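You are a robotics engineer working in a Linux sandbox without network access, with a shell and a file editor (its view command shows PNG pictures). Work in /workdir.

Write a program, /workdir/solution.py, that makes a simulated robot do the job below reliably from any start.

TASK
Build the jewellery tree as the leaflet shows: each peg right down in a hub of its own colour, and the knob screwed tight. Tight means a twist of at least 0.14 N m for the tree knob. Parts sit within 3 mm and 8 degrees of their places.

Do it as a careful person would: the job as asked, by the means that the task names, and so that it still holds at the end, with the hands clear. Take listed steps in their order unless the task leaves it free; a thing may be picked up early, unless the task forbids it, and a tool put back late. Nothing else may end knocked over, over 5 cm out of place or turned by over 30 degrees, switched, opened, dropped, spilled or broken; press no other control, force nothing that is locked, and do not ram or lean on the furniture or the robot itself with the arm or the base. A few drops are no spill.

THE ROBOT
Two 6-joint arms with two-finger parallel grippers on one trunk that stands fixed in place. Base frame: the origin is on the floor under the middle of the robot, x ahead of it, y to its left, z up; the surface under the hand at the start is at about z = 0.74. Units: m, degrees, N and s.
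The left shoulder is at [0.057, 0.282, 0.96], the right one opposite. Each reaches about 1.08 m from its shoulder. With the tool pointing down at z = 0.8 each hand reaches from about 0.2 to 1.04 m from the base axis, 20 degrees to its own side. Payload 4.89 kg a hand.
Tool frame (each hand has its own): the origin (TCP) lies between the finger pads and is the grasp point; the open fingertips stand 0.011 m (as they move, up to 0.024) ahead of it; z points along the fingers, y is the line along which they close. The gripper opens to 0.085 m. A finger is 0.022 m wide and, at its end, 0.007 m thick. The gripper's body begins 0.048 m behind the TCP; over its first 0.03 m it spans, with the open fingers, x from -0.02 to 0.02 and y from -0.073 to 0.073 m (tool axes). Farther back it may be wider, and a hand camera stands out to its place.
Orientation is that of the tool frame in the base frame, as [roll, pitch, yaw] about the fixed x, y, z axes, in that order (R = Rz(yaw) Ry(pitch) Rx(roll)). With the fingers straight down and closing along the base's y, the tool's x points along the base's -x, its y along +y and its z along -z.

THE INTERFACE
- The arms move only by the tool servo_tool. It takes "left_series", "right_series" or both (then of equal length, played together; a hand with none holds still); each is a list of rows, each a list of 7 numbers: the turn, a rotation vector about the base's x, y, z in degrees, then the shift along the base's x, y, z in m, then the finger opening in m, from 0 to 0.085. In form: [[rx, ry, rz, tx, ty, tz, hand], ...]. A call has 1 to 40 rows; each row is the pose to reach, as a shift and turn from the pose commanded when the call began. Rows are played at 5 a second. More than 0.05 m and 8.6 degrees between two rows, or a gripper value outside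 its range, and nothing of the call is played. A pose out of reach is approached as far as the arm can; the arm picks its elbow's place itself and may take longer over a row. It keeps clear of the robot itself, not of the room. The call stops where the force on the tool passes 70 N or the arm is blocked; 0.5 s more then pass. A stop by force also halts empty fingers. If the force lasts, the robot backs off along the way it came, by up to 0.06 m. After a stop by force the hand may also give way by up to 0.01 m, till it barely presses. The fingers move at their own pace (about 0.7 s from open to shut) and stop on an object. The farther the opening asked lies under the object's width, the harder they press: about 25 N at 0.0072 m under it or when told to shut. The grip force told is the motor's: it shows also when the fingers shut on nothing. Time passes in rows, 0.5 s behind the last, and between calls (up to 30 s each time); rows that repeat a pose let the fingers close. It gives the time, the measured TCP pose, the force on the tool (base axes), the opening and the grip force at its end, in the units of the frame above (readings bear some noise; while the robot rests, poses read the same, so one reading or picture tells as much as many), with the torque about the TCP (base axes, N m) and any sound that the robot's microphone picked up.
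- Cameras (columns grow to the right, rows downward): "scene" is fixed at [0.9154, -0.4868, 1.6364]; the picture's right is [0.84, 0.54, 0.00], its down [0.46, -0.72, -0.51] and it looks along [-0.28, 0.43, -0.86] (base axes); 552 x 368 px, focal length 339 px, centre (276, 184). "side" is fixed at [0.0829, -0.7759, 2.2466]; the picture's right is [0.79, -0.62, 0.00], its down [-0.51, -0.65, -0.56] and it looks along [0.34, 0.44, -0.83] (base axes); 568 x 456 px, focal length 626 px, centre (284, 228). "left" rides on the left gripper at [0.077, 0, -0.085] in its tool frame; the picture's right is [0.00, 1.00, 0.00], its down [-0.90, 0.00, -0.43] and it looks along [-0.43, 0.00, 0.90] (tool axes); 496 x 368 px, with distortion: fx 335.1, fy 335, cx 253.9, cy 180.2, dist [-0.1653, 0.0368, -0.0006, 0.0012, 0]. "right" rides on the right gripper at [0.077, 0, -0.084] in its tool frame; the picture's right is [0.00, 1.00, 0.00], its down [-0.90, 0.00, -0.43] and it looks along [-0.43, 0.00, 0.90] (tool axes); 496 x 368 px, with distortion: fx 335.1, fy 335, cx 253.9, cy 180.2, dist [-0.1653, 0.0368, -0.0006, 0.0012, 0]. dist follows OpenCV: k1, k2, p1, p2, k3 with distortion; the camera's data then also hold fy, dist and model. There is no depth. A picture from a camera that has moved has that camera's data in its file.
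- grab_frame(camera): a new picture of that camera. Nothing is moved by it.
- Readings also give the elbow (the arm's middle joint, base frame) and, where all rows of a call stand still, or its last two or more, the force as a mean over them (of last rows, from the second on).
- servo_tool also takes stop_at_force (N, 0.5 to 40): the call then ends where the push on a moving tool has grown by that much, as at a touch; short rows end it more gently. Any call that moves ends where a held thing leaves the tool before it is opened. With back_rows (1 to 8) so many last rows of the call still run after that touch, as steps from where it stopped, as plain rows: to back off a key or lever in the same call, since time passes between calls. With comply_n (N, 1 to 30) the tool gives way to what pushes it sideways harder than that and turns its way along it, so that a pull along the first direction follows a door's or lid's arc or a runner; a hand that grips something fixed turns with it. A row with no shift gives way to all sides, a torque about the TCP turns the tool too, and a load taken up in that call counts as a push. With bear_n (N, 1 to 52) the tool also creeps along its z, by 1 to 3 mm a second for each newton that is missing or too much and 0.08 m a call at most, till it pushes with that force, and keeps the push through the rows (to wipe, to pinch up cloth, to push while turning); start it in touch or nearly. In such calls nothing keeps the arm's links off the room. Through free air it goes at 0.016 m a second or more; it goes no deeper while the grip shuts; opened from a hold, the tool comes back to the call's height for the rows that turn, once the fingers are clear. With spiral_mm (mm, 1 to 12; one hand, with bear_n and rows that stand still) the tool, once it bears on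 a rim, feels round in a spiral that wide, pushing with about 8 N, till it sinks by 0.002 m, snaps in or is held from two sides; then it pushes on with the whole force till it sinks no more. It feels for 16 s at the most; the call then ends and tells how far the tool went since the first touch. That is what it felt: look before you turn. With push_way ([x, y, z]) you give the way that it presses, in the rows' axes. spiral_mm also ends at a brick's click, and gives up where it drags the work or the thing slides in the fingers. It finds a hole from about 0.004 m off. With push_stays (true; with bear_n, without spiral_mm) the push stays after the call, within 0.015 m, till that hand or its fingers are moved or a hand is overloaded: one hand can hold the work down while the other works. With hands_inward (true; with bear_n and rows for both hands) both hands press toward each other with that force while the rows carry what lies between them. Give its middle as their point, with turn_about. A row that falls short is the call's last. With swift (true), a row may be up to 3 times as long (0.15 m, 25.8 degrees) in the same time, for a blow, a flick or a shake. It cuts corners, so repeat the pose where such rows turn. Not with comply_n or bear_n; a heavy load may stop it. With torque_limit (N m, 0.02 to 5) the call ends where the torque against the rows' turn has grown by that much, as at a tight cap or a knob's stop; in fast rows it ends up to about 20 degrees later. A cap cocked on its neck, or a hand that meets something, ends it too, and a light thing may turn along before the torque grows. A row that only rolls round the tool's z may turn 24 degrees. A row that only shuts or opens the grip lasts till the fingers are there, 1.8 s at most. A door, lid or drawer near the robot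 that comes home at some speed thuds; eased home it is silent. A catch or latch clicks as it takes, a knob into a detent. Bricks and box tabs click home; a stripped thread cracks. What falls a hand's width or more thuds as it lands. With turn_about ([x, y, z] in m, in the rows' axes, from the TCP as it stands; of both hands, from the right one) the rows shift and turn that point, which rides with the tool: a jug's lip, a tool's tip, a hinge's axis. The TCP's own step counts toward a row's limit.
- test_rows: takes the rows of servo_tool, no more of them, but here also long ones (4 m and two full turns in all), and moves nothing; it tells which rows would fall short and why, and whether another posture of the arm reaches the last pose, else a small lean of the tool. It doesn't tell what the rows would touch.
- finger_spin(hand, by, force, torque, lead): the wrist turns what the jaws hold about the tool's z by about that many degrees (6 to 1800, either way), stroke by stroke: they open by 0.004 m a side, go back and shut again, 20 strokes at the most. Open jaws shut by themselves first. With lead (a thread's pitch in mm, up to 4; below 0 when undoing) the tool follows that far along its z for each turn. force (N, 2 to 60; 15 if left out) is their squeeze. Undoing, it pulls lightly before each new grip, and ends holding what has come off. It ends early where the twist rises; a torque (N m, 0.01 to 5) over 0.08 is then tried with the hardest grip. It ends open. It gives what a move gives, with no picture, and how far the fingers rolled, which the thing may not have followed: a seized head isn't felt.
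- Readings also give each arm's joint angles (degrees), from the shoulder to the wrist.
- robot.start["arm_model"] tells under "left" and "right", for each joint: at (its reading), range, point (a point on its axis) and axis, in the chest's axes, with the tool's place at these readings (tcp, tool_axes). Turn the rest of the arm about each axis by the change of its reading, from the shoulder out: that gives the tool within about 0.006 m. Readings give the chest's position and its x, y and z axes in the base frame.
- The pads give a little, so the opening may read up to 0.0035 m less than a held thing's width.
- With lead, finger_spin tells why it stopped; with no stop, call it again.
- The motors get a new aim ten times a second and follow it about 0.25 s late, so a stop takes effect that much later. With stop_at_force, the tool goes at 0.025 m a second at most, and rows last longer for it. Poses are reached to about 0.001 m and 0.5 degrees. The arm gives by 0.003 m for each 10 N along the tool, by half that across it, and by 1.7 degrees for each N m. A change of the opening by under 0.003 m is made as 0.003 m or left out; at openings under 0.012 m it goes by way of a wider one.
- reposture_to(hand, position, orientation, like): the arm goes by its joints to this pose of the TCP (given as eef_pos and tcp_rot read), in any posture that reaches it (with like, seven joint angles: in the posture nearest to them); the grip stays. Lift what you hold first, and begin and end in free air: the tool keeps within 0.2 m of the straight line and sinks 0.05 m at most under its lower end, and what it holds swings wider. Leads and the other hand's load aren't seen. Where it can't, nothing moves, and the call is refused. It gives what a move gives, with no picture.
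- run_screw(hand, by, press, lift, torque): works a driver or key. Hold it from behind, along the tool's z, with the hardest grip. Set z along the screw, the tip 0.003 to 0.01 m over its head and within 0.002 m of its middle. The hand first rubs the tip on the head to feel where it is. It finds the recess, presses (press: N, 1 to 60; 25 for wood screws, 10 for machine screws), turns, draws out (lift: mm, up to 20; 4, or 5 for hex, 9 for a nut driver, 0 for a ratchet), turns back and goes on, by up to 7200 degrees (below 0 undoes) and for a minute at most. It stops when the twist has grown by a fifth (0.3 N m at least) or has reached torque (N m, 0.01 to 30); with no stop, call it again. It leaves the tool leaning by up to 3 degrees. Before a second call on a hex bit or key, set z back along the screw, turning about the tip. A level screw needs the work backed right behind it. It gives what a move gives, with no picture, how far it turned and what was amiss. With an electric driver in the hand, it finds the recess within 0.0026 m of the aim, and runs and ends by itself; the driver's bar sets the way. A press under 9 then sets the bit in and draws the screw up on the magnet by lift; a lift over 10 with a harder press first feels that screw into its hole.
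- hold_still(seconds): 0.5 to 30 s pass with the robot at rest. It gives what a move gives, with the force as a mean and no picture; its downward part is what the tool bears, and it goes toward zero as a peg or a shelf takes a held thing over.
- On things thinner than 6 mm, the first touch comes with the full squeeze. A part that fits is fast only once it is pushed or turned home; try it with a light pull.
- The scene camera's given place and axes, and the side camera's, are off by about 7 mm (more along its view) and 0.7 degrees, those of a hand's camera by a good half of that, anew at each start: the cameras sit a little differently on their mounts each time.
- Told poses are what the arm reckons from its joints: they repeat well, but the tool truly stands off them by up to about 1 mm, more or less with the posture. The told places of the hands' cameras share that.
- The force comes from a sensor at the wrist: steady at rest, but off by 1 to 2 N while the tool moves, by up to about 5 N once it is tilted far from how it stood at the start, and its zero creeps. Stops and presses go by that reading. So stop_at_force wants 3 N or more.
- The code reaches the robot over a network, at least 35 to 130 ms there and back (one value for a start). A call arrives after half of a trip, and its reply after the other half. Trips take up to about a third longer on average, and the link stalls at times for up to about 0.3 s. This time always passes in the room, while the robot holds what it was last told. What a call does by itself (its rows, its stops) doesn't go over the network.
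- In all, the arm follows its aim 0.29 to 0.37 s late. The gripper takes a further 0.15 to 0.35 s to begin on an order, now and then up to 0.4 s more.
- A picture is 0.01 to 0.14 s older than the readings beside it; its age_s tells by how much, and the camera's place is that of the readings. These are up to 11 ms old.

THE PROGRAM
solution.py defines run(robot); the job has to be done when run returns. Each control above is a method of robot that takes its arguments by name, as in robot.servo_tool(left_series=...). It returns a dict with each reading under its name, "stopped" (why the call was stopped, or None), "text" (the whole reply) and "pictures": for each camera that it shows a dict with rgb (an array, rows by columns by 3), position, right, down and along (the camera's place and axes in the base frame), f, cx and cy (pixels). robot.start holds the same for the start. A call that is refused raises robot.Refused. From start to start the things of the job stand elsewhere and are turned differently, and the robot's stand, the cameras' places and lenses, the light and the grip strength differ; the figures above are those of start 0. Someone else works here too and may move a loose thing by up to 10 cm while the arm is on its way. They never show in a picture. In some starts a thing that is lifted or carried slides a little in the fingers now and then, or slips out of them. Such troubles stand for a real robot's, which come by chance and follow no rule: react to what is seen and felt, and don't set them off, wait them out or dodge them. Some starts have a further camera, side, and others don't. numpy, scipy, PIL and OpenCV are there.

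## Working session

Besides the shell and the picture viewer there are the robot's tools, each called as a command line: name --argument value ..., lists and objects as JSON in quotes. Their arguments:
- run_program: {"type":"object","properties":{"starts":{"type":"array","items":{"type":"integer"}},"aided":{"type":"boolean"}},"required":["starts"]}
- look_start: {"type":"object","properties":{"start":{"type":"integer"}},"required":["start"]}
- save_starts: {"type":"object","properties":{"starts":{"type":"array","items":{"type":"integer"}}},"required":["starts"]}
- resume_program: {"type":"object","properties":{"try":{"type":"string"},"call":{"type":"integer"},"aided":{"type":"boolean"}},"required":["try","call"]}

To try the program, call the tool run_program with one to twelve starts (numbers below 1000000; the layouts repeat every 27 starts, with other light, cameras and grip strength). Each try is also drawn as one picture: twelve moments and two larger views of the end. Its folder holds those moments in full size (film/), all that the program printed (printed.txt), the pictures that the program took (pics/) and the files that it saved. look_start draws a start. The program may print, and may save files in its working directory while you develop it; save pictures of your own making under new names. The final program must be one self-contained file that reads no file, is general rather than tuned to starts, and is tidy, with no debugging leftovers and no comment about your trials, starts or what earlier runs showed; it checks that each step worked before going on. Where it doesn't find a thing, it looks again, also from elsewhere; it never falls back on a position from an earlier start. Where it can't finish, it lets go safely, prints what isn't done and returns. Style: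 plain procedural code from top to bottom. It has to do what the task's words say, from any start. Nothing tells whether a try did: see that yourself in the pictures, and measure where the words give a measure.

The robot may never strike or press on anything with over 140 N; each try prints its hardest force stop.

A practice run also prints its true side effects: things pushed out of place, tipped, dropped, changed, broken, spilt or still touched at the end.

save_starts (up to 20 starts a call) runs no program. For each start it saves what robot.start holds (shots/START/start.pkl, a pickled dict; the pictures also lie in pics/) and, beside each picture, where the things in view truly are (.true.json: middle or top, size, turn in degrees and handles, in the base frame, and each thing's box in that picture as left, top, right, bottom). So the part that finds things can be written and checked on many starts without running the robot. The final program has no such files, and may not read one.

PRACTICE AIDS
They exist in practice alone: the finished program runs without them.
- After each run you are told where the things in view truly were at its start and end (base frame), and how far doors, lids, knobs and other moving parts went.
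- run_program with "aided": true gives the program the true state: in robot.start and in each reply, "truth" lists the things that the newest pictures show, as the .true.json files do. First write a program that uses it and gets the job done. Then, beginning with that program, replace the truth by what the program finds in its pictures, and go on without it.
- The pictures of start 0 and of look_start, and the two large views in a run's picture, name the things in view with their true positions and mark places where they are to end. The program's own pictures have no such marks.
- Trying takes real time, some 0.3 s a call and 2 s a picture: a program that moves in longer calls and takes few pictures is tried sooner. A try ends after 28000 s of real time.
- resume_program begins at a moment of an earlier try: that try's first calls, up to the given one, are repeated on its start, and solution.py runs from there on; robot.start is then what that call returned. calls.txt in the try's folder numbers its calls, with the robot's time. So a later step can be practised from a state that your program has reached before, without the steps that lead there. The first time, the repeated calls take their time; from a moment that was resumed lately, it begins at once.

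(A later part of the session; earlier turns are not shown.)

```bash
cd /workdir && wc -l src/*.py && cat build.sh && cat src/p9a_actions.py
```

```text
  212 src/p1_geometry.py
  103 src/p2_shapes.py
  101 src/p3_arm.py
  238 src/p4_motion.py
  205 src/p5_pictures.py
  186 src/p6_finding.py
  230 src/p7_looking.py
  260 src/p8_planning.py
  314 src/p9a_actions.py
  132 src/p9b_main.py
 1981 total
#!/bin/bash
cd /workdir
if [ "$1" = final ]; then cat src/p*.py | grep -v '^ *note(' > solution.py; else cat src/p*.py dev/note.py $1 > solution.py; fi
python -c "import solution"


# ---------------------------------------------------------------- handling parts

SIDE_STIFFNESS = 5000.0                                 # N/m, of the arm
ON_STUD, ON_SQUARE = 0.01, 0.021                        # under the rod's top
ROD_STOPS = (0.03, 0.08, 0.16)
HUB_SPINS = [0] * 4 + [way * spin for spin in range(5, 50, 5) for way in (1, -1)]
PROUD = 0.0018                                          # a part that stands out farther is not right down
TIGHT = (0.2, 0.17)                                     # N m: the twist asked for, and the least that will do


def rest_force(hand):
    play(hand, [arms[hand]['pose']] * 3)
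    return arms[hand]['force']


def let_go(hand, place, pose):
    """Opens the fingers on a part that now rests so, and draws the hand back."""
    part, arms[hand]['held'] = arms[hand]['held'], None
    part.update(place=place, pose=pose)
    set_fingers(hand, LOOSE_GAP[family(part['kind'])])
    glide(hand, backed(arms[hand]['pose'], HOVER), 0.012)


def grasp(hand, thing, own):
    """Closes in on a thing from just behind it and grips it. Tells whether it is held."""
    arm, sort, tool = arms[hand], family(thing['kind']), thing['pose'] @ own
    glide(hand, backed(tool, 0.03), 0.015)
    blocked = glide(hand, tool, 0.005, stop_at_force=4 if sort == 'foot' else 6)
    if not blocked:
        settle_at(hand, tool, 0.0008)
        off = inverse(arm['pose']) @ tool
        set_fingers(hand, 0.0)
    note('grip', thing['kind'], hand, blocked, arm['gap'], arm['force'], link['squeeze'][hand], own[:3, 3] * 1000, own[:3, 2], save=True)
    if blocked or abs(arm['gap'] - WIDTH[sort]) > 0.004:
        print(f'No good grip on the {thing["kind"]}; looking again.')
        thing.setdefault('failed grips', []).append(tool)
        set_fingers(hand, LOOSE_GAP[sort])
        glide(hand, backed(tool, HOVER))
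        return False
    slip = nudge(np.r_[off[:3, 3] * (1, 0, 1), turn_of(off[:3, :3]) * Y])
    thing.update({'place': 'tree' if sort == 'foot' else hand, 'taken by': hand, 'taken at': tool, 'in hand': slip @ inverse(own)})
    arm['held'] = thing
    return True


def pick(hand, thing, pose, own):
    """Takes a thing off the table, unless a last look shows that it has been moved. Tells whether it is held."""
    thing['pose'] = pose
    arms[hand]['opening'] = LOOSE_GAP[family(thing['kind'])]
    travel(hand, backed(pose @ own, HOVER))
    unseen = missing(thing['kind'])
    if still_there(take_view(hand), thing) and grasp(hand, thing, own):
        glide(hand, shifted(thing['taken at'], 0.04 * Z), 0.008)
        return True
    if missing(thing['kind']) > unseen:
        print(f'The {thing["kind"]} is not where it was; looking for it.')
        survey()
    return False


def put_down(hand, tool):
    """Lowers the held part from above this pose of the tool until the table bears it, and lets go."""
    arm, part = arms[hand], arms[hand]['held']
    if not glide(hand, shifted(tool, 0.008 * Z), 0.004, rest=1, stop_at_force=6):
        glide(hand, shifted(tool, -0.002 * Z), 0.001, stop_at_force=4)
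    for _ in range(30):
        if arm['force'][2] < -5 and (arm['pose'] - tool)[2, 3] > -0.008:
            play(hand, [shifted(arm['pose'], -0.002 * Z)] * 3)
    note('put', part['kind'], (arm['pose'] - tool)[:3, 3] * 1000, arm['force'])
    let_go(hand, *(('tree', part['pose']) if part['kind'] == 'foot' else ('table', tool @ part['in hand'])))


def put_back(hand):
    """Returns the held part to where it was taken. Without a way there, sets it down where it is."""
    part = arms[hand]['held']
    tool, b = part['taken at'], shape_beads(part['kind'])
    rows = None if part['kind'] == 'foot' else find_path(hand, shifted(tool, 0.04 * Z))
    if rows:
        play(hand, rows)
    else:
        lowest = (apply(arms[hand]['pose'] @ part['in hand'], b[:, :3])[:, 2] - b[:, 3]).min()
        tool = shifted(arms[hand]['pose'], (TABLE - lowest) * Z)
    put_down(hand, tool)


def shift(take, place):
    hand, thing = take[:2]
    if pick(*take):
        tool = place @ inverse(thing['in hand'])
        travel(hand, shifted(tool, 0.04 * Z))
        put_down(hand, tool)


def fetch(kind):
    """Takes a part so that it can be brought to its place, shifting it first if need be. Gives the hand."""
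    for _ in range(8):
        useful = useful_grips(kind)
        take = best_fetch(loose(kind), useful)
        if take and pick(*take):
            return take[0]
        if not take:
            move = next(filter(None, (best_shift(t, lambda t: best_fetch([t], useful)) for t in loose(kind))), None)
            if not move:
                break
            shift(*move)
    raise Trouble(f'no {kind} can be taken' if loose(kind) else f'no {kind} is in sight')


def move_foot(hand, own, site, lift):
    """Carries the foot upright by its rod, unless a last look shows that it has been moved."""
    foot = the('foot')
    before = foot['pose']
    arms[hand]['opening'] = LOOSE_GAP['foot']
    travel(hand, backed(before @ own, HOVER))
    if measure_tree([take_view(hand)], foot) and norm((foot['pose'] - before)[:3, 3]) < 0.008:
        move_tree(foot, before)
        if grasp(hand, foot, own):
            glide(hand, shifted(before @ own, lift * Z), 0.005, rest=1)
            glide(hand, shifted(site @ own, lift * Z), 0.008, rest=2, stop_at_force=10)
            put_down(hand, shifted(arms[hand]['pose'], -lift * Z))


def line_up(hand, avoid):
    """Measures the held part and its seat from two sides and brings it to the entrance. Gives socket, spin and seat."""
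    part = arms[hand]['held']
    kind, anchor = part['kind'], anchor_for(part['kind'])

    def entry():
        seat = seat_for(kind, slot, spin, anchor['pose'])
        return shifted(seat @ inverse(part['in hand']), entrance(kind, seat)), seat

    for _ in range(3):
        cost, slot, spin = best_seat(hand, kind, part['in hand'], avoid)
        if cost == np.inf:
            raise Trouble(f'the {kind} cannot reach its place as it is held')
        views = []
        for pose in sorted(sighting_poses(kind, entry()[0]), key=lambda T: norm((T - arms[hand]['pose'])[:3, 3])):
            travel(hand, pose)
            views.append(take_view(hand))
        slid = measure_held(views, hand)
        if not measure_tree(views, the('yellow hub') if kind == 'knob' else anchor):
            find_foot(views)
            raise Trouble('the tree is not where it was')
        if slid < 0.008:
            break
    tool, seat = entry()
    travel(hand, shifted(tool, 0.012 * seat[:3, 2]))
    settle_at(hand, tool, 0.0004)
    note('entry', kind, hand, slot, spin, cost, slid * 1000)
    return slot, spin, seat


def thread(hand, seat):
    """Lowers the held part down the rod, turning a hub until it takes the square. Tells whether it came to rest on the stack."""
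    arm, part, sort = arms[hand], arms[hand]['held'], family(arms[hand]['held']['kind'])
    zero, drop, aside, spin = rest_force(hand), TABLE + ROD_TOP - seat[2, 3], np.zeros(3), 0

    def tool_at(depth, spin):
        return shifted(seat @ frame(turn(Z, spin)) @ inverse(part['in hand']), aside + (drop - depth) * Z)

    def lower(depth, step, most):
        """Goes down to this depth and learns from the push there where the rod is. Tells whether the way was free."""
        stuck = glide(hand, tool_at(depth, spin), step, rest=2, stop_at_force=most)
        push = arm['force'] - zero
        note('thread', depth, spin, stuck, (arm['pose'] - tool_at(depth, spin))[:3, 3] * 1000, push, aside * 1000)
        aside[:2] += (arm['pose'] - tool_at(depth, spin))[:2, 3] + push[:2] / SIDE_STIFFNESS
        return not stuck and push[2] < 0.7 * most

    if not lower(ON_STUD, 0.002, 6):
        return False
    for trial in HUB_SPINS if sort == 'hub' else [0] * 6:
        way = [tool_at(depth, trial) for depth in (0, drop / 2, drop)] + [backed(tool_at(drop, trial), HOVER)]
        if trial and strain(hand, np.array([way]), LOOSE_GAP[sort])[0] == np.inf:
            continue
        if trial != spin:
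            play(hand, [tool_at(ON_STUD, s) for s in np.linspace(spin, trial, 2 + abs(trial - spin) // 3)])
        spin = trial
        if lower(ON_SQUARE, 0.001, 6):
            break
        glide(hand, tool_at(ON_STUD, spin), 0.004, rest=1)
    else:
        return False
    if not all(lower(depth, 0.005, 10) for depth in [d for d in ROD_STOPS if d < drop - 0.009] + [drop - 0.006]):
        return False
    landed = glide(hand, tool_at(drop + 0.007, spin), 0.001, stop_at_force=5)
    note('landed', landed, (arm['pose'] - tool_at(drop, spin))[:3, 3] * 1000, arm['force'] - zero)
    if landed:
        let_go(hand, 'tree', seat)
    if landed and spin:
        move_tree(part, seat @ frame(turn(Z, spin)))
    return landed


def relieve(hand, zero):
    """Gives way until the tool bears next to nothing."""
    for _ in range(6):
        push = arms[hand]['force'] - zero
        if norm(push) < 1.5:
            return
        play(hand, [shifted(arms[hand]['pose'], push / 3500)] * 3)


def shove(hand, by, way, origin, zero):
    """A short step along a way. Gives how far past the origin the tool then is, and how hard it pushes."""
    play(hand, [shifted(arms[hand]['pose'], by * way)] * 3)
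    note('', (arms[hand]['pose'] - origin)[:3, 3] @ way * 1000, (zero - arms[hand]['force']) @ way, norm(np.cross(zero - arms[hand]['force'], way)), same=True)
    return (arms[hand]['pose'] - origin)[:3, 3] @ way, (zero - arms[hand]['force']) @ way


def anchored(hand, outward, zero):
    """Whether the held peg is in its socket: drawn back a little, it still resists a step down across its axis."""
    relieve(hand, zero)
    across, origin = unit(outward * outward[2] - Z), arms[hand]['pose']
    pushes = [shove(hand, by, way, origin, zero)[1] for by, way in ((0.002, outward), (0.005, across), (-0.005, across), (-0.002, outward))]
    note('anchored', pushes)
    return pushes[1] > 2.5


def press(hand, seat):
    """Pushes the held peg down its socket until it is felt to bottom. Tells whether it went in."""
    zero, outward = rest_force(hand), seat[:3, 2]
    mouth = shifted(seat @ inverse(arms[hand]['held']['in hand']), SOCKET_DEPTH * outward)
    step = functools.partial(shove, hand, way=-outward, origin=mouth, zero=zero)

    def press_on(depth, push, friction):
        while push < 24 and depth < SOCKET_DEPTH + 0.007 and (depth < SOCKET_DEPTH - 0.001 or push < friction + 5):
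            depth, push = step(0.002)
        note('pressed', friction, depth * 1000, push)
        return depth > SOCKET_DEPTH - 0.003 and push > friction + 3

    depth, push = step(0.004)
    while depth < 0.0045 and push < 7.5:
        depth, push = step(0.0015)
    if depth < 0.003 and not anchored(hand, outward, zero):         # it bears on the rim
        return False
    while depth < 0.012 and push < 22:
        depth, push = step(min(0.004, 0.014 - depth))
    if push < 1.5 or not press_on(depth, push, friction=push):
        if not anchored(hand, outward, zero):
            return False
        press_on(*step(0.002), friction=push)
    relieve(hand, zero)
    let_go(hand, 'tree', seat)
    return True


def push_home(peg):
    """Pushes a peg that stands proud down its socket, with the shut fingertips on its ball."""
    hand, touch = best_prod(peg)
    inward = -peg['pose'][:3, 2]
    arms[hand]['opening'] = 0.0
    travel(hand, shifted(touch, -0.03 * inward))
    glide(hand, shifted(touch, -0.004 * inward), 0.004, rest=1, stop_at_force=4)
    zero, depth, push = rest_force(hand), -0.004, 0.0
    while depth < peg['proud'] + 0.004 and push < 18:
        depth, push = shove(hand, 0.002, inward, touch, zero)
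    note('pushed home', peg['kind'], peg['slot'], peg['proud'] * 1000, depth * 1000, push)
    glide(hand, shifted(touch, -0.03 * inward), 0.003)


def spin_knob(hand, degrees, **torque):
    """Turns the knob stroke by stroke. Gives how far the fingers rolled, and why they stopped."""
    reply = link['robot'].finger_spin(hand=hand, by=degrees, force=15, lead=math.copysign(1000 * THREAD_PITCH, degrees), **torque)
    take_readings(reply)
    note('spin', arms[hand]['pose'][:3, 3] * 1000, arms[hand]['force'], arms[hand]['gap'], {k: v for k, v in reply.items() if not k.startswith(('left', 'right', 'chest', 'truth', 'text', 'pictures'))})
    return abs(reply.get('fingers rolled', 0)), reply['stopped'] or ''


def tighten(hand, needed):
    """Turns the knob on, by about so many degrees, until it is tight. Tells whether it is."""
    rolled, tight = 0, False
    while not tight and rolled < needed + 2500:
        more, why = spin_knob(hand, 1800, torque=TIGHT[0] if rolled < needed + 500 else TIGHT[1])
        tight = 'rose to the torque' in why
        rolled += more if tight else max(more, 400)
    return tight and rolled > needed - 1200


def screw(hand, seat):
    """Sets the held knob on the stud and turns it tight. Where that fails, undoes it. Tells whether it is on."""
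    arm, knob = arms[hand], arms[hand]['held']
    tool = seat @ inverse(knob['in hand'])
    touched = glide(hand, shifted(tool, 0.004 * Z), 0.001, stop_at_force=4)
    note('knob touch', touched, (arm['pose'] - tool)[:3, 3] * 1000, arm['force'], arm['joints'])
    if not touched:
        return False
    knob['tight'] = tighten(hand, 360 * (arm['pose'] - tool)[2, 3] / THREAD_PITCH)
    for _ in range(0 if knob['tight'] else 5):
        spin_knob(hand, -1800)
        if abs(arm['gap'] - WIDTH['knob']) < 0.004:                 # it has come off and is held
            return False
    let_go(hand, 'tree', seat)
    return True


def mount(hand):
    """Brings the held part to its place. Where it catches, backs out and measures again."""
    part, tried = arms[hand]['held'], []
    bring_home = dict(peg=press, knob=screw).get(family(part['kind']), thread)
    for _ in range(3):
        part['slot'], spin, seat = line_up(hand, tried)
        entry, outward = arms[hand]['pose'], seat[:3, 2]
        try:
            if bring_home(hand, seat):
                return
        finally:
            if part['place'] != 'tree':
                glide(hand, shifted(arms[hand]['pose'], (0.012 + (entry - arms[hand]['pose'])[:3, 3] @ outward) * outward), 0.005)
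        print(f'The {part["kind"]} caught; lining it up again.')
        note('CAUGHT', part['kind'], save=True)
        tried.append((part['slot'], spin))
    raise Trouble(f'the {part["kind"]} does not go into its place')
```

```bash
cd /workdir && cat src/p9b_main.py
```

```text
# ---------------------------------------------------------------- the job

LONG_REACH, EASY_REACH = 0.97, 0.78         # enough for threading, and for working all round the tree


def site_foot(reach):
    """Moves the foot within this reach of both shoulders, unless it stands well."""
    for _ in range(3):
        move = best_foot_move(reach)
        if not move:
            return
        move_foot(*move)
        look_at_tree()


def clear_site():
    """Shifts the parts that the pegs would put out of reach."""
    rod = the('foot')['pose'][:2, 3]
    for thing in [t for t in things if t['place'] == 'table' and family(t['kind']) in ('spacer', 'hub', 'knob')]:
        if any(thing is t for t in things) and norm(middle(thing)[:2] - rod) < 0.2 and not stays_handy(thing):
            move = best_shift(thing, stays_handy)
            if move:
                shift(*move)


def add(kind, count):
    """Puts parts of a kind on the tree until it has so many."""
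    while len(fitted(kind)) < count:
        note('step', kind, link['time'], save=True)
        mount(fetch(kind))


def check_tier(colour):
    """Sees that the hub has its four pegs, each right down."""
    add(colour + ' peg', 4)
    for _ in range(3):
        look_at_tree()
        pegs = fitted(colour + ' peg')
        if len(pegs) < 4:
            raise Trouble(f'the {colour} hub has only {len(pegs)} pegs')
        if all(peg['proud'] < PROUD for peg in pegs):
            return
        for peg in pegs:
            if peg['proud'] >= PROUD:
                print(f'A {colour} peg stands {1000 * peg["proud"]:.0f} mm proud; pushing it home.')
                push_home(peg)
    raise Trouble(f'a {colour} peg is not right down')


def check_knob():
    """Sees that the knob is tight and sits down on the topmost hub, and turns it on where it doesn't."""
    add('knob', 1)
    knob = the('knob')
    hand = knob['taken by']
    for _ in range(3):
        arms[hand]['opening'] = LOOSE_GAP['knob']
        gap = measure_knob(hand)
        if gap < PROUD and knob['tight']:
            return
        print('The knob is not tight down; turning it on.')
        tool = knob['pose'] @ inverse(knob['in hand'])
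        travel(hand, backed(tool, HOVER))
        glide(hand, tool, 0.005, rest=1, stop_at_force=5)
        knob['tight'] = tighten(hand, 360 * gap / THREAD_PITCH)
        glide(hand, backed(arms[hand]['pose'], HOVER))
    raise Trouble('the knob is not tight down')


def empty_hands():
    for hand in HANDS:
        if arms[hand]['held']:
            put_back(hand)


def persist(step, *args):
    """Does a step. After each mishap, empties the hands, finds everything anew and tries again."""
    for attempt in range(5):
        try:
            if attempt:
                empty_hands()
                survey()
            return step(*args)
        except (Trouble, link['robot'].Refused) as trouble:
            print(f'Mishap: {trouble}.')
    raise Trouble('too many mishaps in one step')


def build():
    first_survey()
    note('things', save=True)
    persist(look_at_tree)
    persist(site_foot, LONG_REACH)
    persist(add, 'dish', 1)
    for tier, colour in enumerate(TIERS):
        persist(add, 'spacer', tier + 1)
        persist(add, colour + ' hub', 1)
        if tier == 0:
            persist(site_foot, EASY_REACH)
            persist(clear_site)
        for count in range(4):
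            persist(add, colour + ' peg', count + 1)
        persist(check_tier, colour)
    persist(check_knob)


def park(hand):
    try:
        if arms[hand]['held']:
            put_back(hand)
        arms[hand]['opening'] = OPEN
        travel(hand, PARKED[hand])
    except (Trouble, link['robot'].Refused) as trouble:
        print(f'The {hand} arm is not parked: {trouble}.')


def run(robot):
    link.update(robot=robot, busy='left')
    for hand in HANDS:
        arms[hand] = {'hand': hand, 'held': None, 'opening': OPEN, 'mount error': np.zeros(6)}
    take_readings(robot.start)
    try:
        for hand in HANDS:
            glide(hand, shifted(arms[hand]['pose'], (1.11 - arms[hand]['pose'][2, 3]) * Z), 0.03)
        build()
        print('The tree is built.')
    except (Trouble, robot.Refused) as trouble:
        left = [kind for k, kind in enumerate(STEPS) if len(fitted(kind)) <= STEPS[:k].count(kind)]
        print(f'Stopped: {trouble}. Not done: {", ".join(left) or "the last check"}.')
    park(link['busy'])
    note('end', link['time'], link['calls'], save=True)
```

```bash
cd /workdir && cat src/p7_looking.py && cat src/p5_pictures.py
```

```text
# ---------------------------------------------------------------- looking

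CAMERA, CAMERA_DIP = np.array([0.077, 0.0, -0.085]), 25.5       # in the tool frame
OVERVIEWS = ((0.58, -0.38, 0, -15), (0.76, -0.33, 0, -2), (0.74, -0.15, 0, 22), (0.8, -0.04, -70, -10), (0.58, -0.22, 80, -15))
OVERVIEW_SHIFTS = ((0, 0), (0.05, 0.07), (-0.06, -0.08))
KNOWN_PLACE = np.diag([0.003, 0.003, 0.0005, 0.2, 0.2, 4])
GOOD_FIT, FAIR_FIT = 0.65, 0.5


def viewpoint(target, R, away):
    """The tool pose with these axes whose camera has the target in the middle of its picture."""
    return frame(R, target - R @ (CAMERA + away * turn(Y, -CAMERA_DIP) @ Z))


def overviews(shift):
    """Pictures of the whole table from high above it."""
    views = []
    for hand, (x, y, yaw, pitch) in itertools.product(HANDS, OVERVIEWS):
        R = pointing(yaw, pitch)
        pose = mirrored(hand, frame(R, (*(np.add((x, y), shift) - (R @ CAMERA)[:2]), 1.085)))
        arms[hand]['opening'] = OPEN
        if clearance(hand, joints_for(hand, pose), OPEN)[0] > 0.005:
            travel(hand, pose)
            views.append(take_view(hand))
    return views


def first_survey():
    """Calibrates the cameras and finds the leaflet, the racks and all parts."""
    views = []
    for shift in OVERVIEW_SHIFTS:
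        things.clear()
        furniture[:] = [block((0.75, 0, 0.87), (0.35, 0.6, 0.145))]         # whatever may stand on the table
        views += overviews(shift)
        furniture.clear()
        calibrate(views)
        things.append(leaflet_guess(views))
        for kind in KIT:
            find(views, kind)
            if family(kind) == 'peg':
                place_rack(kind.split()[0])
        if not any(map(missing, KIT)):
            fit(views, [t for t in things if t['kind'] in KIT], ON_TABLE, (3, 2, 2), calibrate=True)
            the('foot')['place'] = 'tree'
            spread = np.concatenate([apply(t['pose'], shape_beads(t['kind'])[:, :3]) for t in things if t['kind'] != 'leaflet'])
            link['worktop'] = cv2.convexHull(np.float32(spread[:, :2]))
            return
    raise Trouble('not found: ' + ', '.join(filter(missing, KIT)))


def survey():
    """Finds the tree, what is on it and the loose parts anew."""
    views = []
    for shift in OVERVIEW_SHIFTS:
        views += overviews(shift)
        if not find_foot(views):
            continue
        look_at_tree()
        for thing in [t for t in things if t['place'] == 'table' and t['kind'] in KIT]:
            fit(views, [thing], KNOWN_PLACE, (4, 2.5, 2))
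            if rate(views, thing) < GOOD_FIT:
                forget(thing)
        if next_part() and family(next_part()) not in ('peg', 'knob') and missing(next_part()):
            find_on_rod(views, next_part())
        for kind in filter(missing, KIT):
            find(views, kind, anywhere=True)
        for colour in TIERS:
            place_rack(colour)
        note('survey', [(t['kind'], t['score'], middle(t), t['pose'][2, 2], 'propped' in t) for t in things if 'view' in t and t['view'] is not None and any(t['view'] is v for v in views)], list(filter(missing, KIT)), view=views)
        if not any(map(missing, KIT)):
            return


def find_on_rod(views, kind):
    """Takes note of a part that has slid down the rod to its place by itself."""
    part = dict(kind=kind, place='tree', pose=seat_for(kind, 0, 0, the('foot')['pose']))
    fit(views, [part], np.diag([0.001, 0.001, 0.001, 0.2, 0.2, 2]), (3, 2, 2))
    note('on rod', kind, agreement(views, part), evidence(views, part))
    if agreement(views, part)[0] > GOOD_FIT:
        things.append(part)


def measure_tree(views, part, spins=(0,), least=GOOD_FIT):
    """Measures the foot or a hub from close by, beginning at each of these turns. Tells whether it shows near where it was."""
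    before, trials = part['pose'], []
    slack = np.diag([0.005, 0.005, 0.001, 0.1, 0.1, 0.2] if part['kind'] == 'foot' else [0.005, 0.005, 0.001, 0.5, 0.5, 4])
    for spin in spins:
        part['pose'] = before @ frame(turn(Z, spin))
        fit(views, [part], slack, (14, 9, 6, 4, 2.5, 2))
        trials.append((*evidence(views, part), part['pose'], middle(part)))
    _, score, seen, centre = max(trials, key=lambda trial: trial[0])
    note(part.update(pose=seen) or 'tree', part['kind'], (seen - before)[:3, 3] * 1000, turn_of(seen[:3, :3] @ before[:3, :3].T), score, view=views, show=[part])
    part['pose'] = before
    if score > least:
        move_tree(part, frame(seen[:3, :3], centre))
        if part['kind'] != 'foot':
            part['pose'] = seen
    return score > least


def find_foot(views):
    """Measures the foot where it was, or else wherever the views show it. Tells whether they do."""
    foot = the('foot')
    before = foot['pose']
    if measure_tree(views, foot):
        return True
    for guess in foot_guess(views):
        move_tree(foot, frame(before[:3, :3], guess['pose'][:3, 3]))
        if measure_tree(views, foot):
            return True
    move_tree(foot, before)
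    return False


def view_from_above(height, upright):
    """A picture straight down the rod, if it can be with this bearing along the picture's columns."""
    top, yaws = apply(the('foot')['pose'], (0, 0, ROD_TOP)), np.arange(-180, 180, 15)
    poses = np.array([viewpoint(top, pointing(upright + yaw, -CAMERA_DIP), height) for yaw in yaws])
    costs = {hand: strain(hand, poses[:, None], OPEN) + 0.3 * (hand != link['busy']) + 2 * np.sin(np.radians(yaws)) ** 2 for hand in HANDS}
    hand = min(HANDS, key=lambda h: costs[h].min())
    arms[hand]['opening'] = OPEN
    travel(hand, poses[costs[hand].argmin()])
    return take_view(hand)


def measure_square(view):
    """The rod's square end tells where its top is and how the tree is turned."""
    foot, trials = the('foot'), []
    for spin in (-30, 0, 30):
        square = dict(kind='square', pose=foot['pose'] @ frame(turn(Z, spin), ROD_SHOULDER * Z))
        for reaches in ((6, 4, 2), (2, 2, 2)):
            fit([view], [square], np.diag([0.002, 0.002, 0.001, 0.1, 0.1, 15]), reaches)
        trials.append((agreement([view], square)[0], square['pose']))
    score, seen = max(trials, key=lambda trial: trial[0])
    spin = twist(seen, foot['pose'], 90)
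    note('square', score, seen[:2, 3], spin, bearing(seen[:3, 0]))
    if score > 0.96:
        move_tree(foot, frame(turn(Z, spin) @ foot['pose'][:3, :3], seen[:3, 3]))


def measure_socket(views, hub, slot):
    """The peg that the views show in a socket, with how far it stands proud; None where there is none."""
    colour = hub['kind'].split()[0]
    mouth, trials = hub['pose'] @ socket(colour, slot), []
    slack = np.zeros((6, 5))
    slack[:3, :3], slack[3:, 3:] = mouth[:3, :3] * (0.0006, 0.0006, 0.002), mouth[:3, :2]
    for proud in np.arange(0, SOCKET_DEPTH, 0.003):
        peg = dict(kind=colour + ' peg', place='tree', slot=slot, pose=mouth @ frame(p=(proud - SOCKET_DEPTH) * Z))
        fit(views, [peg], slack, (6, 4, 2.5, 2))
        trials.append({**peg, 'proud': (inverse(mouth) @ peg['pose'])[2, 3] + SOCKET_DEPTH})
    peg = max(trials, key=lambda t: evidence(views, t)[0])
    note('socket', colour, slot, peg['proud'] * 1000, agreement(views, peg), evidence(views, peg), turn_of((inverse(mouth) @ peg['pose'])[:3, :3]))
    return peg if agreement(views, peg)[0] > FAIR_FIT else None


def top_hub():
    return next((hub for colour in TIERS[::-1] for hub in fitted(colour + ' hub')), None)


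def look_at_tree():
    """Measures the rod from above, and sees which sockets of the topmost hub have their pegs."""
    foot, hub = the('foot'), top_hub()
    colour = hub and hub['kind'].split()[0]
    height = 0.17 if colour == 'yellow' else 0.14
    for attempt in range(4):
        upright, before = bearing(foot['pose'][:3, 0]) + SOCKET_BEARING.get(colour, 0), foot['pose']
        view = view_from_above(height + 0.02 * attempt, upright)
        if find_foot([view]):
            measure_square(view)
            if norm((foot['pose'] - before)[:3, 3]) < 0.008:
                break
    else:
        raise Trouble('the foot is not to be seen')
    if hub and not fitted('knob'):
        views = [view, view_from_above(height, bearing(foot['pose'][:3, 0]) + SOCKET_BEARING[colour] + 90)]
        if not measure_tree(views, hub, spins=(0, -15, 15, -30, 30, 45), least=FAIR_FIT):
            raise Trouble(f'the {hub["kind"]} is not to be seen on the rod')
        forget(*fitted(colour + ' peg'))
        things.extend(filter(None, [measure_socket(views, hub, slot) for slot in range(4)]))
        note('tier', view=views, show=fitted(colour + ' peg'))


def measure_knob(hand):
    """Looks at the knob from two sides. Gives the gap between it and the topmost hub."""
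    knob, hub, views = the('knob'), top_hub(), []
    for pose in sighting_poses('knob', knob['pose'] @ inverse(knob['in hand'])):
        travel(hand, shifted(pose, 0.016 * Z))
        views.append(take_view(hand))
    if not measure_tree(views, hub, least=FAIR_FIT):
        raise Trouble('the tree is not where it was')
    score = fit_well(views, knob, np.diag([0.001, 0.001, 0.003, 0.5, 0.5, 0.1]))
    note('knob', ((knob['pose'] - hub['pose'])[2, 3] - HEIGHT['hub']) * 1000, score, view=views, show=[knob, hub])
    if score < FAIR_FIT:
        forget(knob)
        raise Trouble('the knob is not to be seen on the rod')
    return (knob['pose'] - hub['pose'])[2, 3] - HEIGHT['hub']


def measure_held(views, hand):
    """Measures how the part really sits in the fingers, working in the tool's frame. Gives how far it has slid."""
    held = arms[hand]['held']
    views = [{**view, 'told': inverse(view['tool']) @ view['told'], 'tool': np.eye(4)} for view in views]
    held['pose'] = before = held['in hand']
    slack = np.c_[np.diag([0.002, 0.001, 0.002, 0.5, 3, 0.5]), np.r_[0, 0, 0, 2 * before[:3, 2]]]
    score = fit_well(views, held, slack)
    note('held', held['kind'], (held['pose'] - before)[:3, 3] * 1000, turn_of(held['pose'][:3, :3] @ before[:3, :3].T), score, view=views, show=[held])
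    held['in hand'] = held['pose'] if score > GOOD_FIT else before
    held['pose'] = arms[hand]['pose'] @ held['in hand']
    if score <= GOOD_FIT:
        raise Trouble(f'the {held["kind"]} sits askew in the fingers')
    return norm((held['in hand'] - before)[:3, 3]) + 0.08 * norm((held['in hand'] - before)[:3, 2])


def still_there(view, thing):
    """Refits a loose thing, and with a peg the rack under it. Where it has gone, searches the picture for it."""
    before, centre = thing['pose'], middle(thing)
    score = fit_well([view], thing, KNOWN_PLACE)
    note('look', thing['kind'], (thing['pose'] - before)[:3, 3] * 1000, turn_of(thing['pose'][:3, :3] @ before[:3, :3].T), score, view=view, show=[thing])
    if score < GOOD_FIT:
        forget(thing)
        find([view], thing['kind'])
        return False
    for rack in [t for t in things if family(t['kind']) == 'rack']:
        load = [t for t in things if t['place'] == 'table' and (np.abs(apply(inverse(rack['pose']), middle(t))[:2]) < (0.02, 0.08)).all()]
        if racked(thing) and any(t is thing for t in load):
            for rider in [t for t in load if t is not thing]:
                rider['pose'] = shifted(rider['pose'], (middle(thing) - centre) * (1, 1, 0))
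    return norm(middle(thing) - centre) < 0.008


# ---------------------------------------------------------------- pictures

PAINT = dict(dish=('yellow', 0.4, 3), spacer=('yellow', 0.24, 3), knob=('yellow', 0.17, 0.6), foot=('light', 0, 9), square=('light', 0, 9),
             teal=('teal', 0.25, 3), pink=('pink', 0.2, 3), yellow=('yellow', 0.45, 3))     # plane, least and most
ON_TABLE = np.diag([0.02, 0.02, 0.0002, 0.2, 0.2, 20])      # how far a fit may shift and turn a thing
TILTED = np.diag([0.02, 0.02, 0.0002, 12, 12, 20])
ANYWHERE = np.diag([0.02, 0.02, 0.01, 12, 12, 20])
MOUNT_SLACK = np.array([0.005] * 3 + [0.5] * 3)
VIEW_SLACK = np.array([0.0004] * 3 + [0.04] * 3)


def make_view(hand, picture):
    """A hand camera's picture, with its lens, its told place and a plane for each colour of the kit."""
    arm = arms[hand]
    axes = Rotation.from_matrix(np.array([picture['right'], picture['down'], picture['along']]).T).as_matrix()
    rgb = cv2.GaussianBlur(np.asarray(picture['rgb'], np.float32), (0, 0), 0.6)
    logs = np.log(cv2.GaussianBlur(rgb, (0, 0), 0.6) + 8)
    tint = logs[..., [0, 2]] - logs[..., 1:2]
    red, blue = np.moveaxis(tint - np.median(tint[norm(tint, axis=2) < 0.2], 0), 2, 0)
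    planes = dict(teal=(-red).clip(0), pink=(red + blue.clip(None, 0)).clip(0), yellow=(red.clip(None, 0) - blue).clip(0),
                  light=logs.min(2))
    lens = np.array([[picture['f'], 0, picture['cx']], [0, picture.get('fy', picture['f']), picture['cy']], [0, 0, 1]])
    return dict(hand=hand, rgb=rgb, planes=planes, lens=lens, dist=np.array(picture.get('dist', np.zeros(5)), float),
                told=frame(axes, picture['position']), tool=arm['pose'], gap=round(arm['gap'], 3), error=np.zeros(6))


def take_view(hand):
    return make_view(hand, link['robot'].grab_frame(camera=hand)['pictures'][hand])


def camera_of(view):
    return view['told'] @ nudge(arms[view['hand']]['mount error'] + view['error'])


def pixels(view, C):
    """Where points given in the camera's frame show in the picture."""
    x, y = (np.clip(C[..., k] / np.maximum(C[..., 2], 1e-3), -1.5, 1.5) for k in (0, 1))
    k1, k2, p1, p2, k3 = view['dist']
    r2 = x * x + y * y
    gain = 1 + r2 * (k1 + r2 * (k2 + r2 * k3))
    bent = np.stack([x * gain + 2 * p1 * x * y + p2 * (r2 + 2 * x * x), y * gain + p1 * (r2 + 2 * y * y) + 2 * p2 * x * y], -1)
    return bent * np.diag(view['lens'])[:2] + view['lens'][:2, 2]


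def project(view, P):
    return pixels(view, apply(inverse(camera_of(view)), P))


def rays(view, uv):
    xy = cv2.undistortPointsIter(np.reshape(uv, (-1, 1, 2)).astype(float), view['lens'], view['dist'], None, None, (3, 20, 1e-6))
    return unit(np.c_[xy.reshape(-1, 2), np.ones(len(xy))])


def in_picture(view, uv, rim=4):
    return ((uv > rim) & (uv < np.array(view['rgb'].shape[1::-1]) - 1 - rim)).all(-1)


def sample(image, uv):
    if image.ndim == 3:
        return np.stack([sample(image[..., k], uv) for k in range(image.shape[2])], -1)
    return map_coordinates(image, uv.reshape(-1, 2)[:, ::-1].T, order=1, mode='nearest').reshape(uv.shape[:-1])


def hidden(view, P, skip=None):
    """Which points lie behind the hand, the furniture or a known thing other than skip."""
    eye = camera_of(view)[:3, 3]
    dirs, far = unit(P - eye), norm(P - eye, axis=1)
    behind = np.zeros(len(P), bool)
    screens = [(view['tool'], hand_shape(view['gap'])[6:], -0.001), (np.eye(4), furniture, 0)]
    for t in things:
        o = middle(t) - eye
        if t is not skip and ((o @ o - (dirs @ o) ** 2) < norm(bounds(t['kind'])[1]) ** 2).any():
            screens.append((t['pose'], shape(t['kind']), 0))
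    for pose, solids, shrink in screens:
        behind |= ray_depth(solids, apply(inverse(pose), eye), dirs @ pose[:3, :3], shrink) < far - 0.001
    return behind


def outline(view, thing):
    """The edges of a thing that this view should show: points, pixels, outward normals, and which bound it."""
    solids, camera = shape(thing['kind']), camera_of(view)
    T = inverse(camera) @ thing['pose']
    eye = inverse(T)[:3, 3]
    P, tangent = contours(solids, eye)
    uv = pixels(view, apply(T, P))
    shown = in_picture(view, uv) & (ray_depth(solids, eye, unit(P - eye), 0.0001) > norm(P - eye, axis=1) - 0.001)
    if not shown.any():
        return None
    C, uv = apply(T, P[shown]), uv[shown]
    normal = unit(pixels(view, apply(T, (P + 1e-4 * tangent)[shown])) - uv)[:, ::-1] * (1, -1)
    beside = rays(view, np.r_[uv + 2 * normal, uv - 2 * normal])
    ahead, back = np.isfinite(ray_depth(solids, eye, beside @ T[:3, :3])).reshape(2, -1)
    normal[ahead & ~back] *= -1
    free = ~hidden(view, apply(camera, beside * np.tile(norm(C, axis=1), 2)[:, None]), thing).reshape(2, -1).any(0)
    return dict(C=C[free], uv=uv[free], normal=normal[free], outer=(ahead != back)[free]) if free.any() else None


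def find_edges(view, line, reach):
    """For each point of an outline: how many pixels off the nearest strong edge lies, and its strength."""
    steps = np.arange(-reach - 1, reach + 1.01, 0.25)
    along = line['normal'][:, ::-1] * (1, -1)
    across = line['uv'][:, None] + steps[:, None] * line['normal'][:, None]
    profile = sample(view['rgb'], np.array([across + k * along[:, None] for k in (-0.7, 0.7)])).mean(0)
    rise = profile[:, 6:] - profile[:, :-6]
    grey = rise.mean(2)
    power = np.sqrt(grey ** 2 + 2 * ((rise - grey[..., None]) ** 2).sum(2))
    before, here, after, steps = power[:, :-2], power[:, 1:-1], power[:, 2:], steps[4:-4]
    peaks = here * (here >= before) * (here > after)
    i, k = np.arange(len(here)), np.argmax(peaks * np.exp(-0.5 * (steps / reach) ** 2), 1)
    fine = (before - after)[i, k] / np.minimum((before - 2 * here + after)[i, k], -1e-6)
    return steps[k] + 0.125 * fine.clip(-1, 1), peaks[i, k]


def fit(views, subjects, slack, reaches=(6, 4, 2.5, 2), calibrate=False):
    """Moves the subjects, and with calibrate the cameras, until their outlines lie on the views' edges."""
    starts = [(t['pose'], middle(t)) for t in subjects]
    first, count = slack.shape[1] * len(subjects), 6 * (len(HANDS) + len(views)) * calibrate
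    z = np.zeros(first + count)
    if calibrate:
        z[first:] = np.r_[np.ravel([arms[h]['mount error'] / MOUNT_SLACK for h in HANDS]),
                          np.ravel([v['error'] / VIEW_SLACK for v in views])]
    for reach in reaches:
        slopes, offsets, weights = [np.zeros((0, len(z)))], [[]], [[]]
        for (i, view), (j, thing) in itertools.product(enumerate(views), enumerate(subjects)):
            line = outline(view, thing)
            if line is None:
                continue
            offset, strength = find_edges(view, line, reach)
            C, camera = line['C'], camera_of(view)
            G = np.stack([dot(pixels(view, C + 1e-5 * e) - line['uv'], line['normal']) for e in (X, Y, Z)], 1) / 1e-5
            W, J = G @ camera[:3, :3].T, np.zeros((len(C), len(z)))
            J[:, j * slack.shape[1]:(j + 1) * slack.shape[1]] = np.c_[W, np.radians(np.cross(apply(camera, C) - middle(thing), W))] @ slack
            if calibrate:
                for k, size in ((HANDS.index(view['hand']), MOUNT_SLACK), (len(HANDS) + i, VIEW_SLACK)):
                    J[:, first + 6 * k:first + 6 * k + 6] = -np.c_[G, np.radians(np.cross(C, G))] * size
            slopes.append(J)
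            offsets.append(offset)
            weights.append((strength / 14).clip(0, 1) ** 2)
        J, offset, weight = np.concatenate(slopes), np.concatenate(offsets), np.concatenate(weights)
        step = np.zeros_like(z)
        for scale in np.geomspace(reach, 0.25 * reach, 5):
            Jw = J.T * (weight / (1 + ((offset - J @ step) / scale) ** 2) ** 2 / (0.5 * reach) ** 2)
            step = np.linalg.solve(Jw @ J + np.eye(len(z)), Jw @ offset - z)
        z += step
        for thing, (pose, pivot), own in zip(subjects, starts, z[:first].reshape(len(subjects), -1)):
            thing['pose'] = shifted(nudge(slack @ own) @ shifted(pose, -pivot), pivot)
        if calibrate:
            for hand, own in zip(HANDS, z[first:].reshape(-1, 6)):
                arms[hand]['mount error'] = own * MOUNT_SLACK
            for view, own in zip(views, z[first:].reshape(-1, 6)[len(HANDS):]):
                view['error'] = own * VIEW_SLACK


def support(views, thing):
    """For all points of a thing's outlines: whether it lies on an edge, has the right colour inside, and bounds it."""
    plane, least, most = PAINT[thing['kind'].split()[0]]
    rows = [np.zeros((0, 3))]
    for view in views:
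        line = outline(view, thing)
        if line is None or not line['outer'].any():
            continue
        zoom = max(1, 0.2 / line['C'][:, 2].mean())
        offset, strength = find_edges(view, line, 1.75 * zoom)
        on_edge = (strength > 5) / (1 + (offset / (1.2 * zoom)) ** 4)
        inside, outside = (sample(view['planes'][plane], line['uv'] + k * zoom * line['normal']) for k in (-2.2, 2.2))
        level = np.percentile(inside[line['outer']], 60)
        if thing['kind'] in ('dish', 'spacer'):
            inside = np.maximum(inside, level)          # brass glints white in places
        painted = (inside - outside > 0.15 * level) * (least < level < most) | (plane == 'light')
        rows.append(np.c_[on_edge, painted, line['outer']])
    on_edge, painted, outer = np.concatenate(rows).T
    return on_edge, painted, outer > 0


def agreement(views, thing):
    """How well the views bear out a thing's silhouette and its inner edges, and how many points they show."""
    on_edge, painted, outer = support(views, thing)
    return (on_edge * painted)[outer].sum() / max(outer.sum(), 1), on_edge[~outer].sum() / ((~outer).sum() + 10), outer.sum()


def evidence(views, thing):
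    """The points that speak for a pose less those against it, and the share of the silhouette that is borne out."""
    on_edge, painted, outer = support(views, thing)
    bounding = (on_edge * (0.7 + 0.3 * painted))[outer]
    return (bounding - 0.5).sum() + 0.5 * (on_edge - 0.4)[~outer].sum(), bounding.sum() / (len(bounding) + 2)


def fit_well(views, thing, slack, enough=0.7):
    """Fits one thing from several beginnings and keeps the best, with a liking for small moves. Gives its score."""
    start, pivot, best = thing['pose'], middle(thing), (-np.inf, 0, None)
    beginnings = [(np.zeros(slack.shape[1]), reaches) for reaches in ((4, 2.5, 2), (8, 5, 3, 2), (14, 9, 6, 4, 2.5, 2))]
    beginnings += [(z * (1 + k / 12), (12, 8, 5, 3, 2, 2)) for k, z in enumerate(np.random.default_rng(0).normal(size=(36, slack.shape[1])))]
    for k, (z, reaches) in enumerate(beginnings):
        if k % 6 == 3 and best[1] > enough:
            break
        thing['pose'] = shifted(nudge(slack @ z) @ shifted(start, -pivot), pivot)
        fit(views, [thing], slack, reaches)
        fit(views, [thing], 0.5 * slack, (2, 2))
        z = np.linalg.pinv(slack) @ np.r_[middle(thing) - pivot, turn_of(thing['pose'][:3, :3] @ start[:3, :3].T)]
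        worth, score = evidence(views, thing)
        best = max(best, (worth - 2 * math.log1p(z @ z), score, thing['pose']), key=lambda b: b[0])
    thing['pose'] = best[2]
    return best[1]
```

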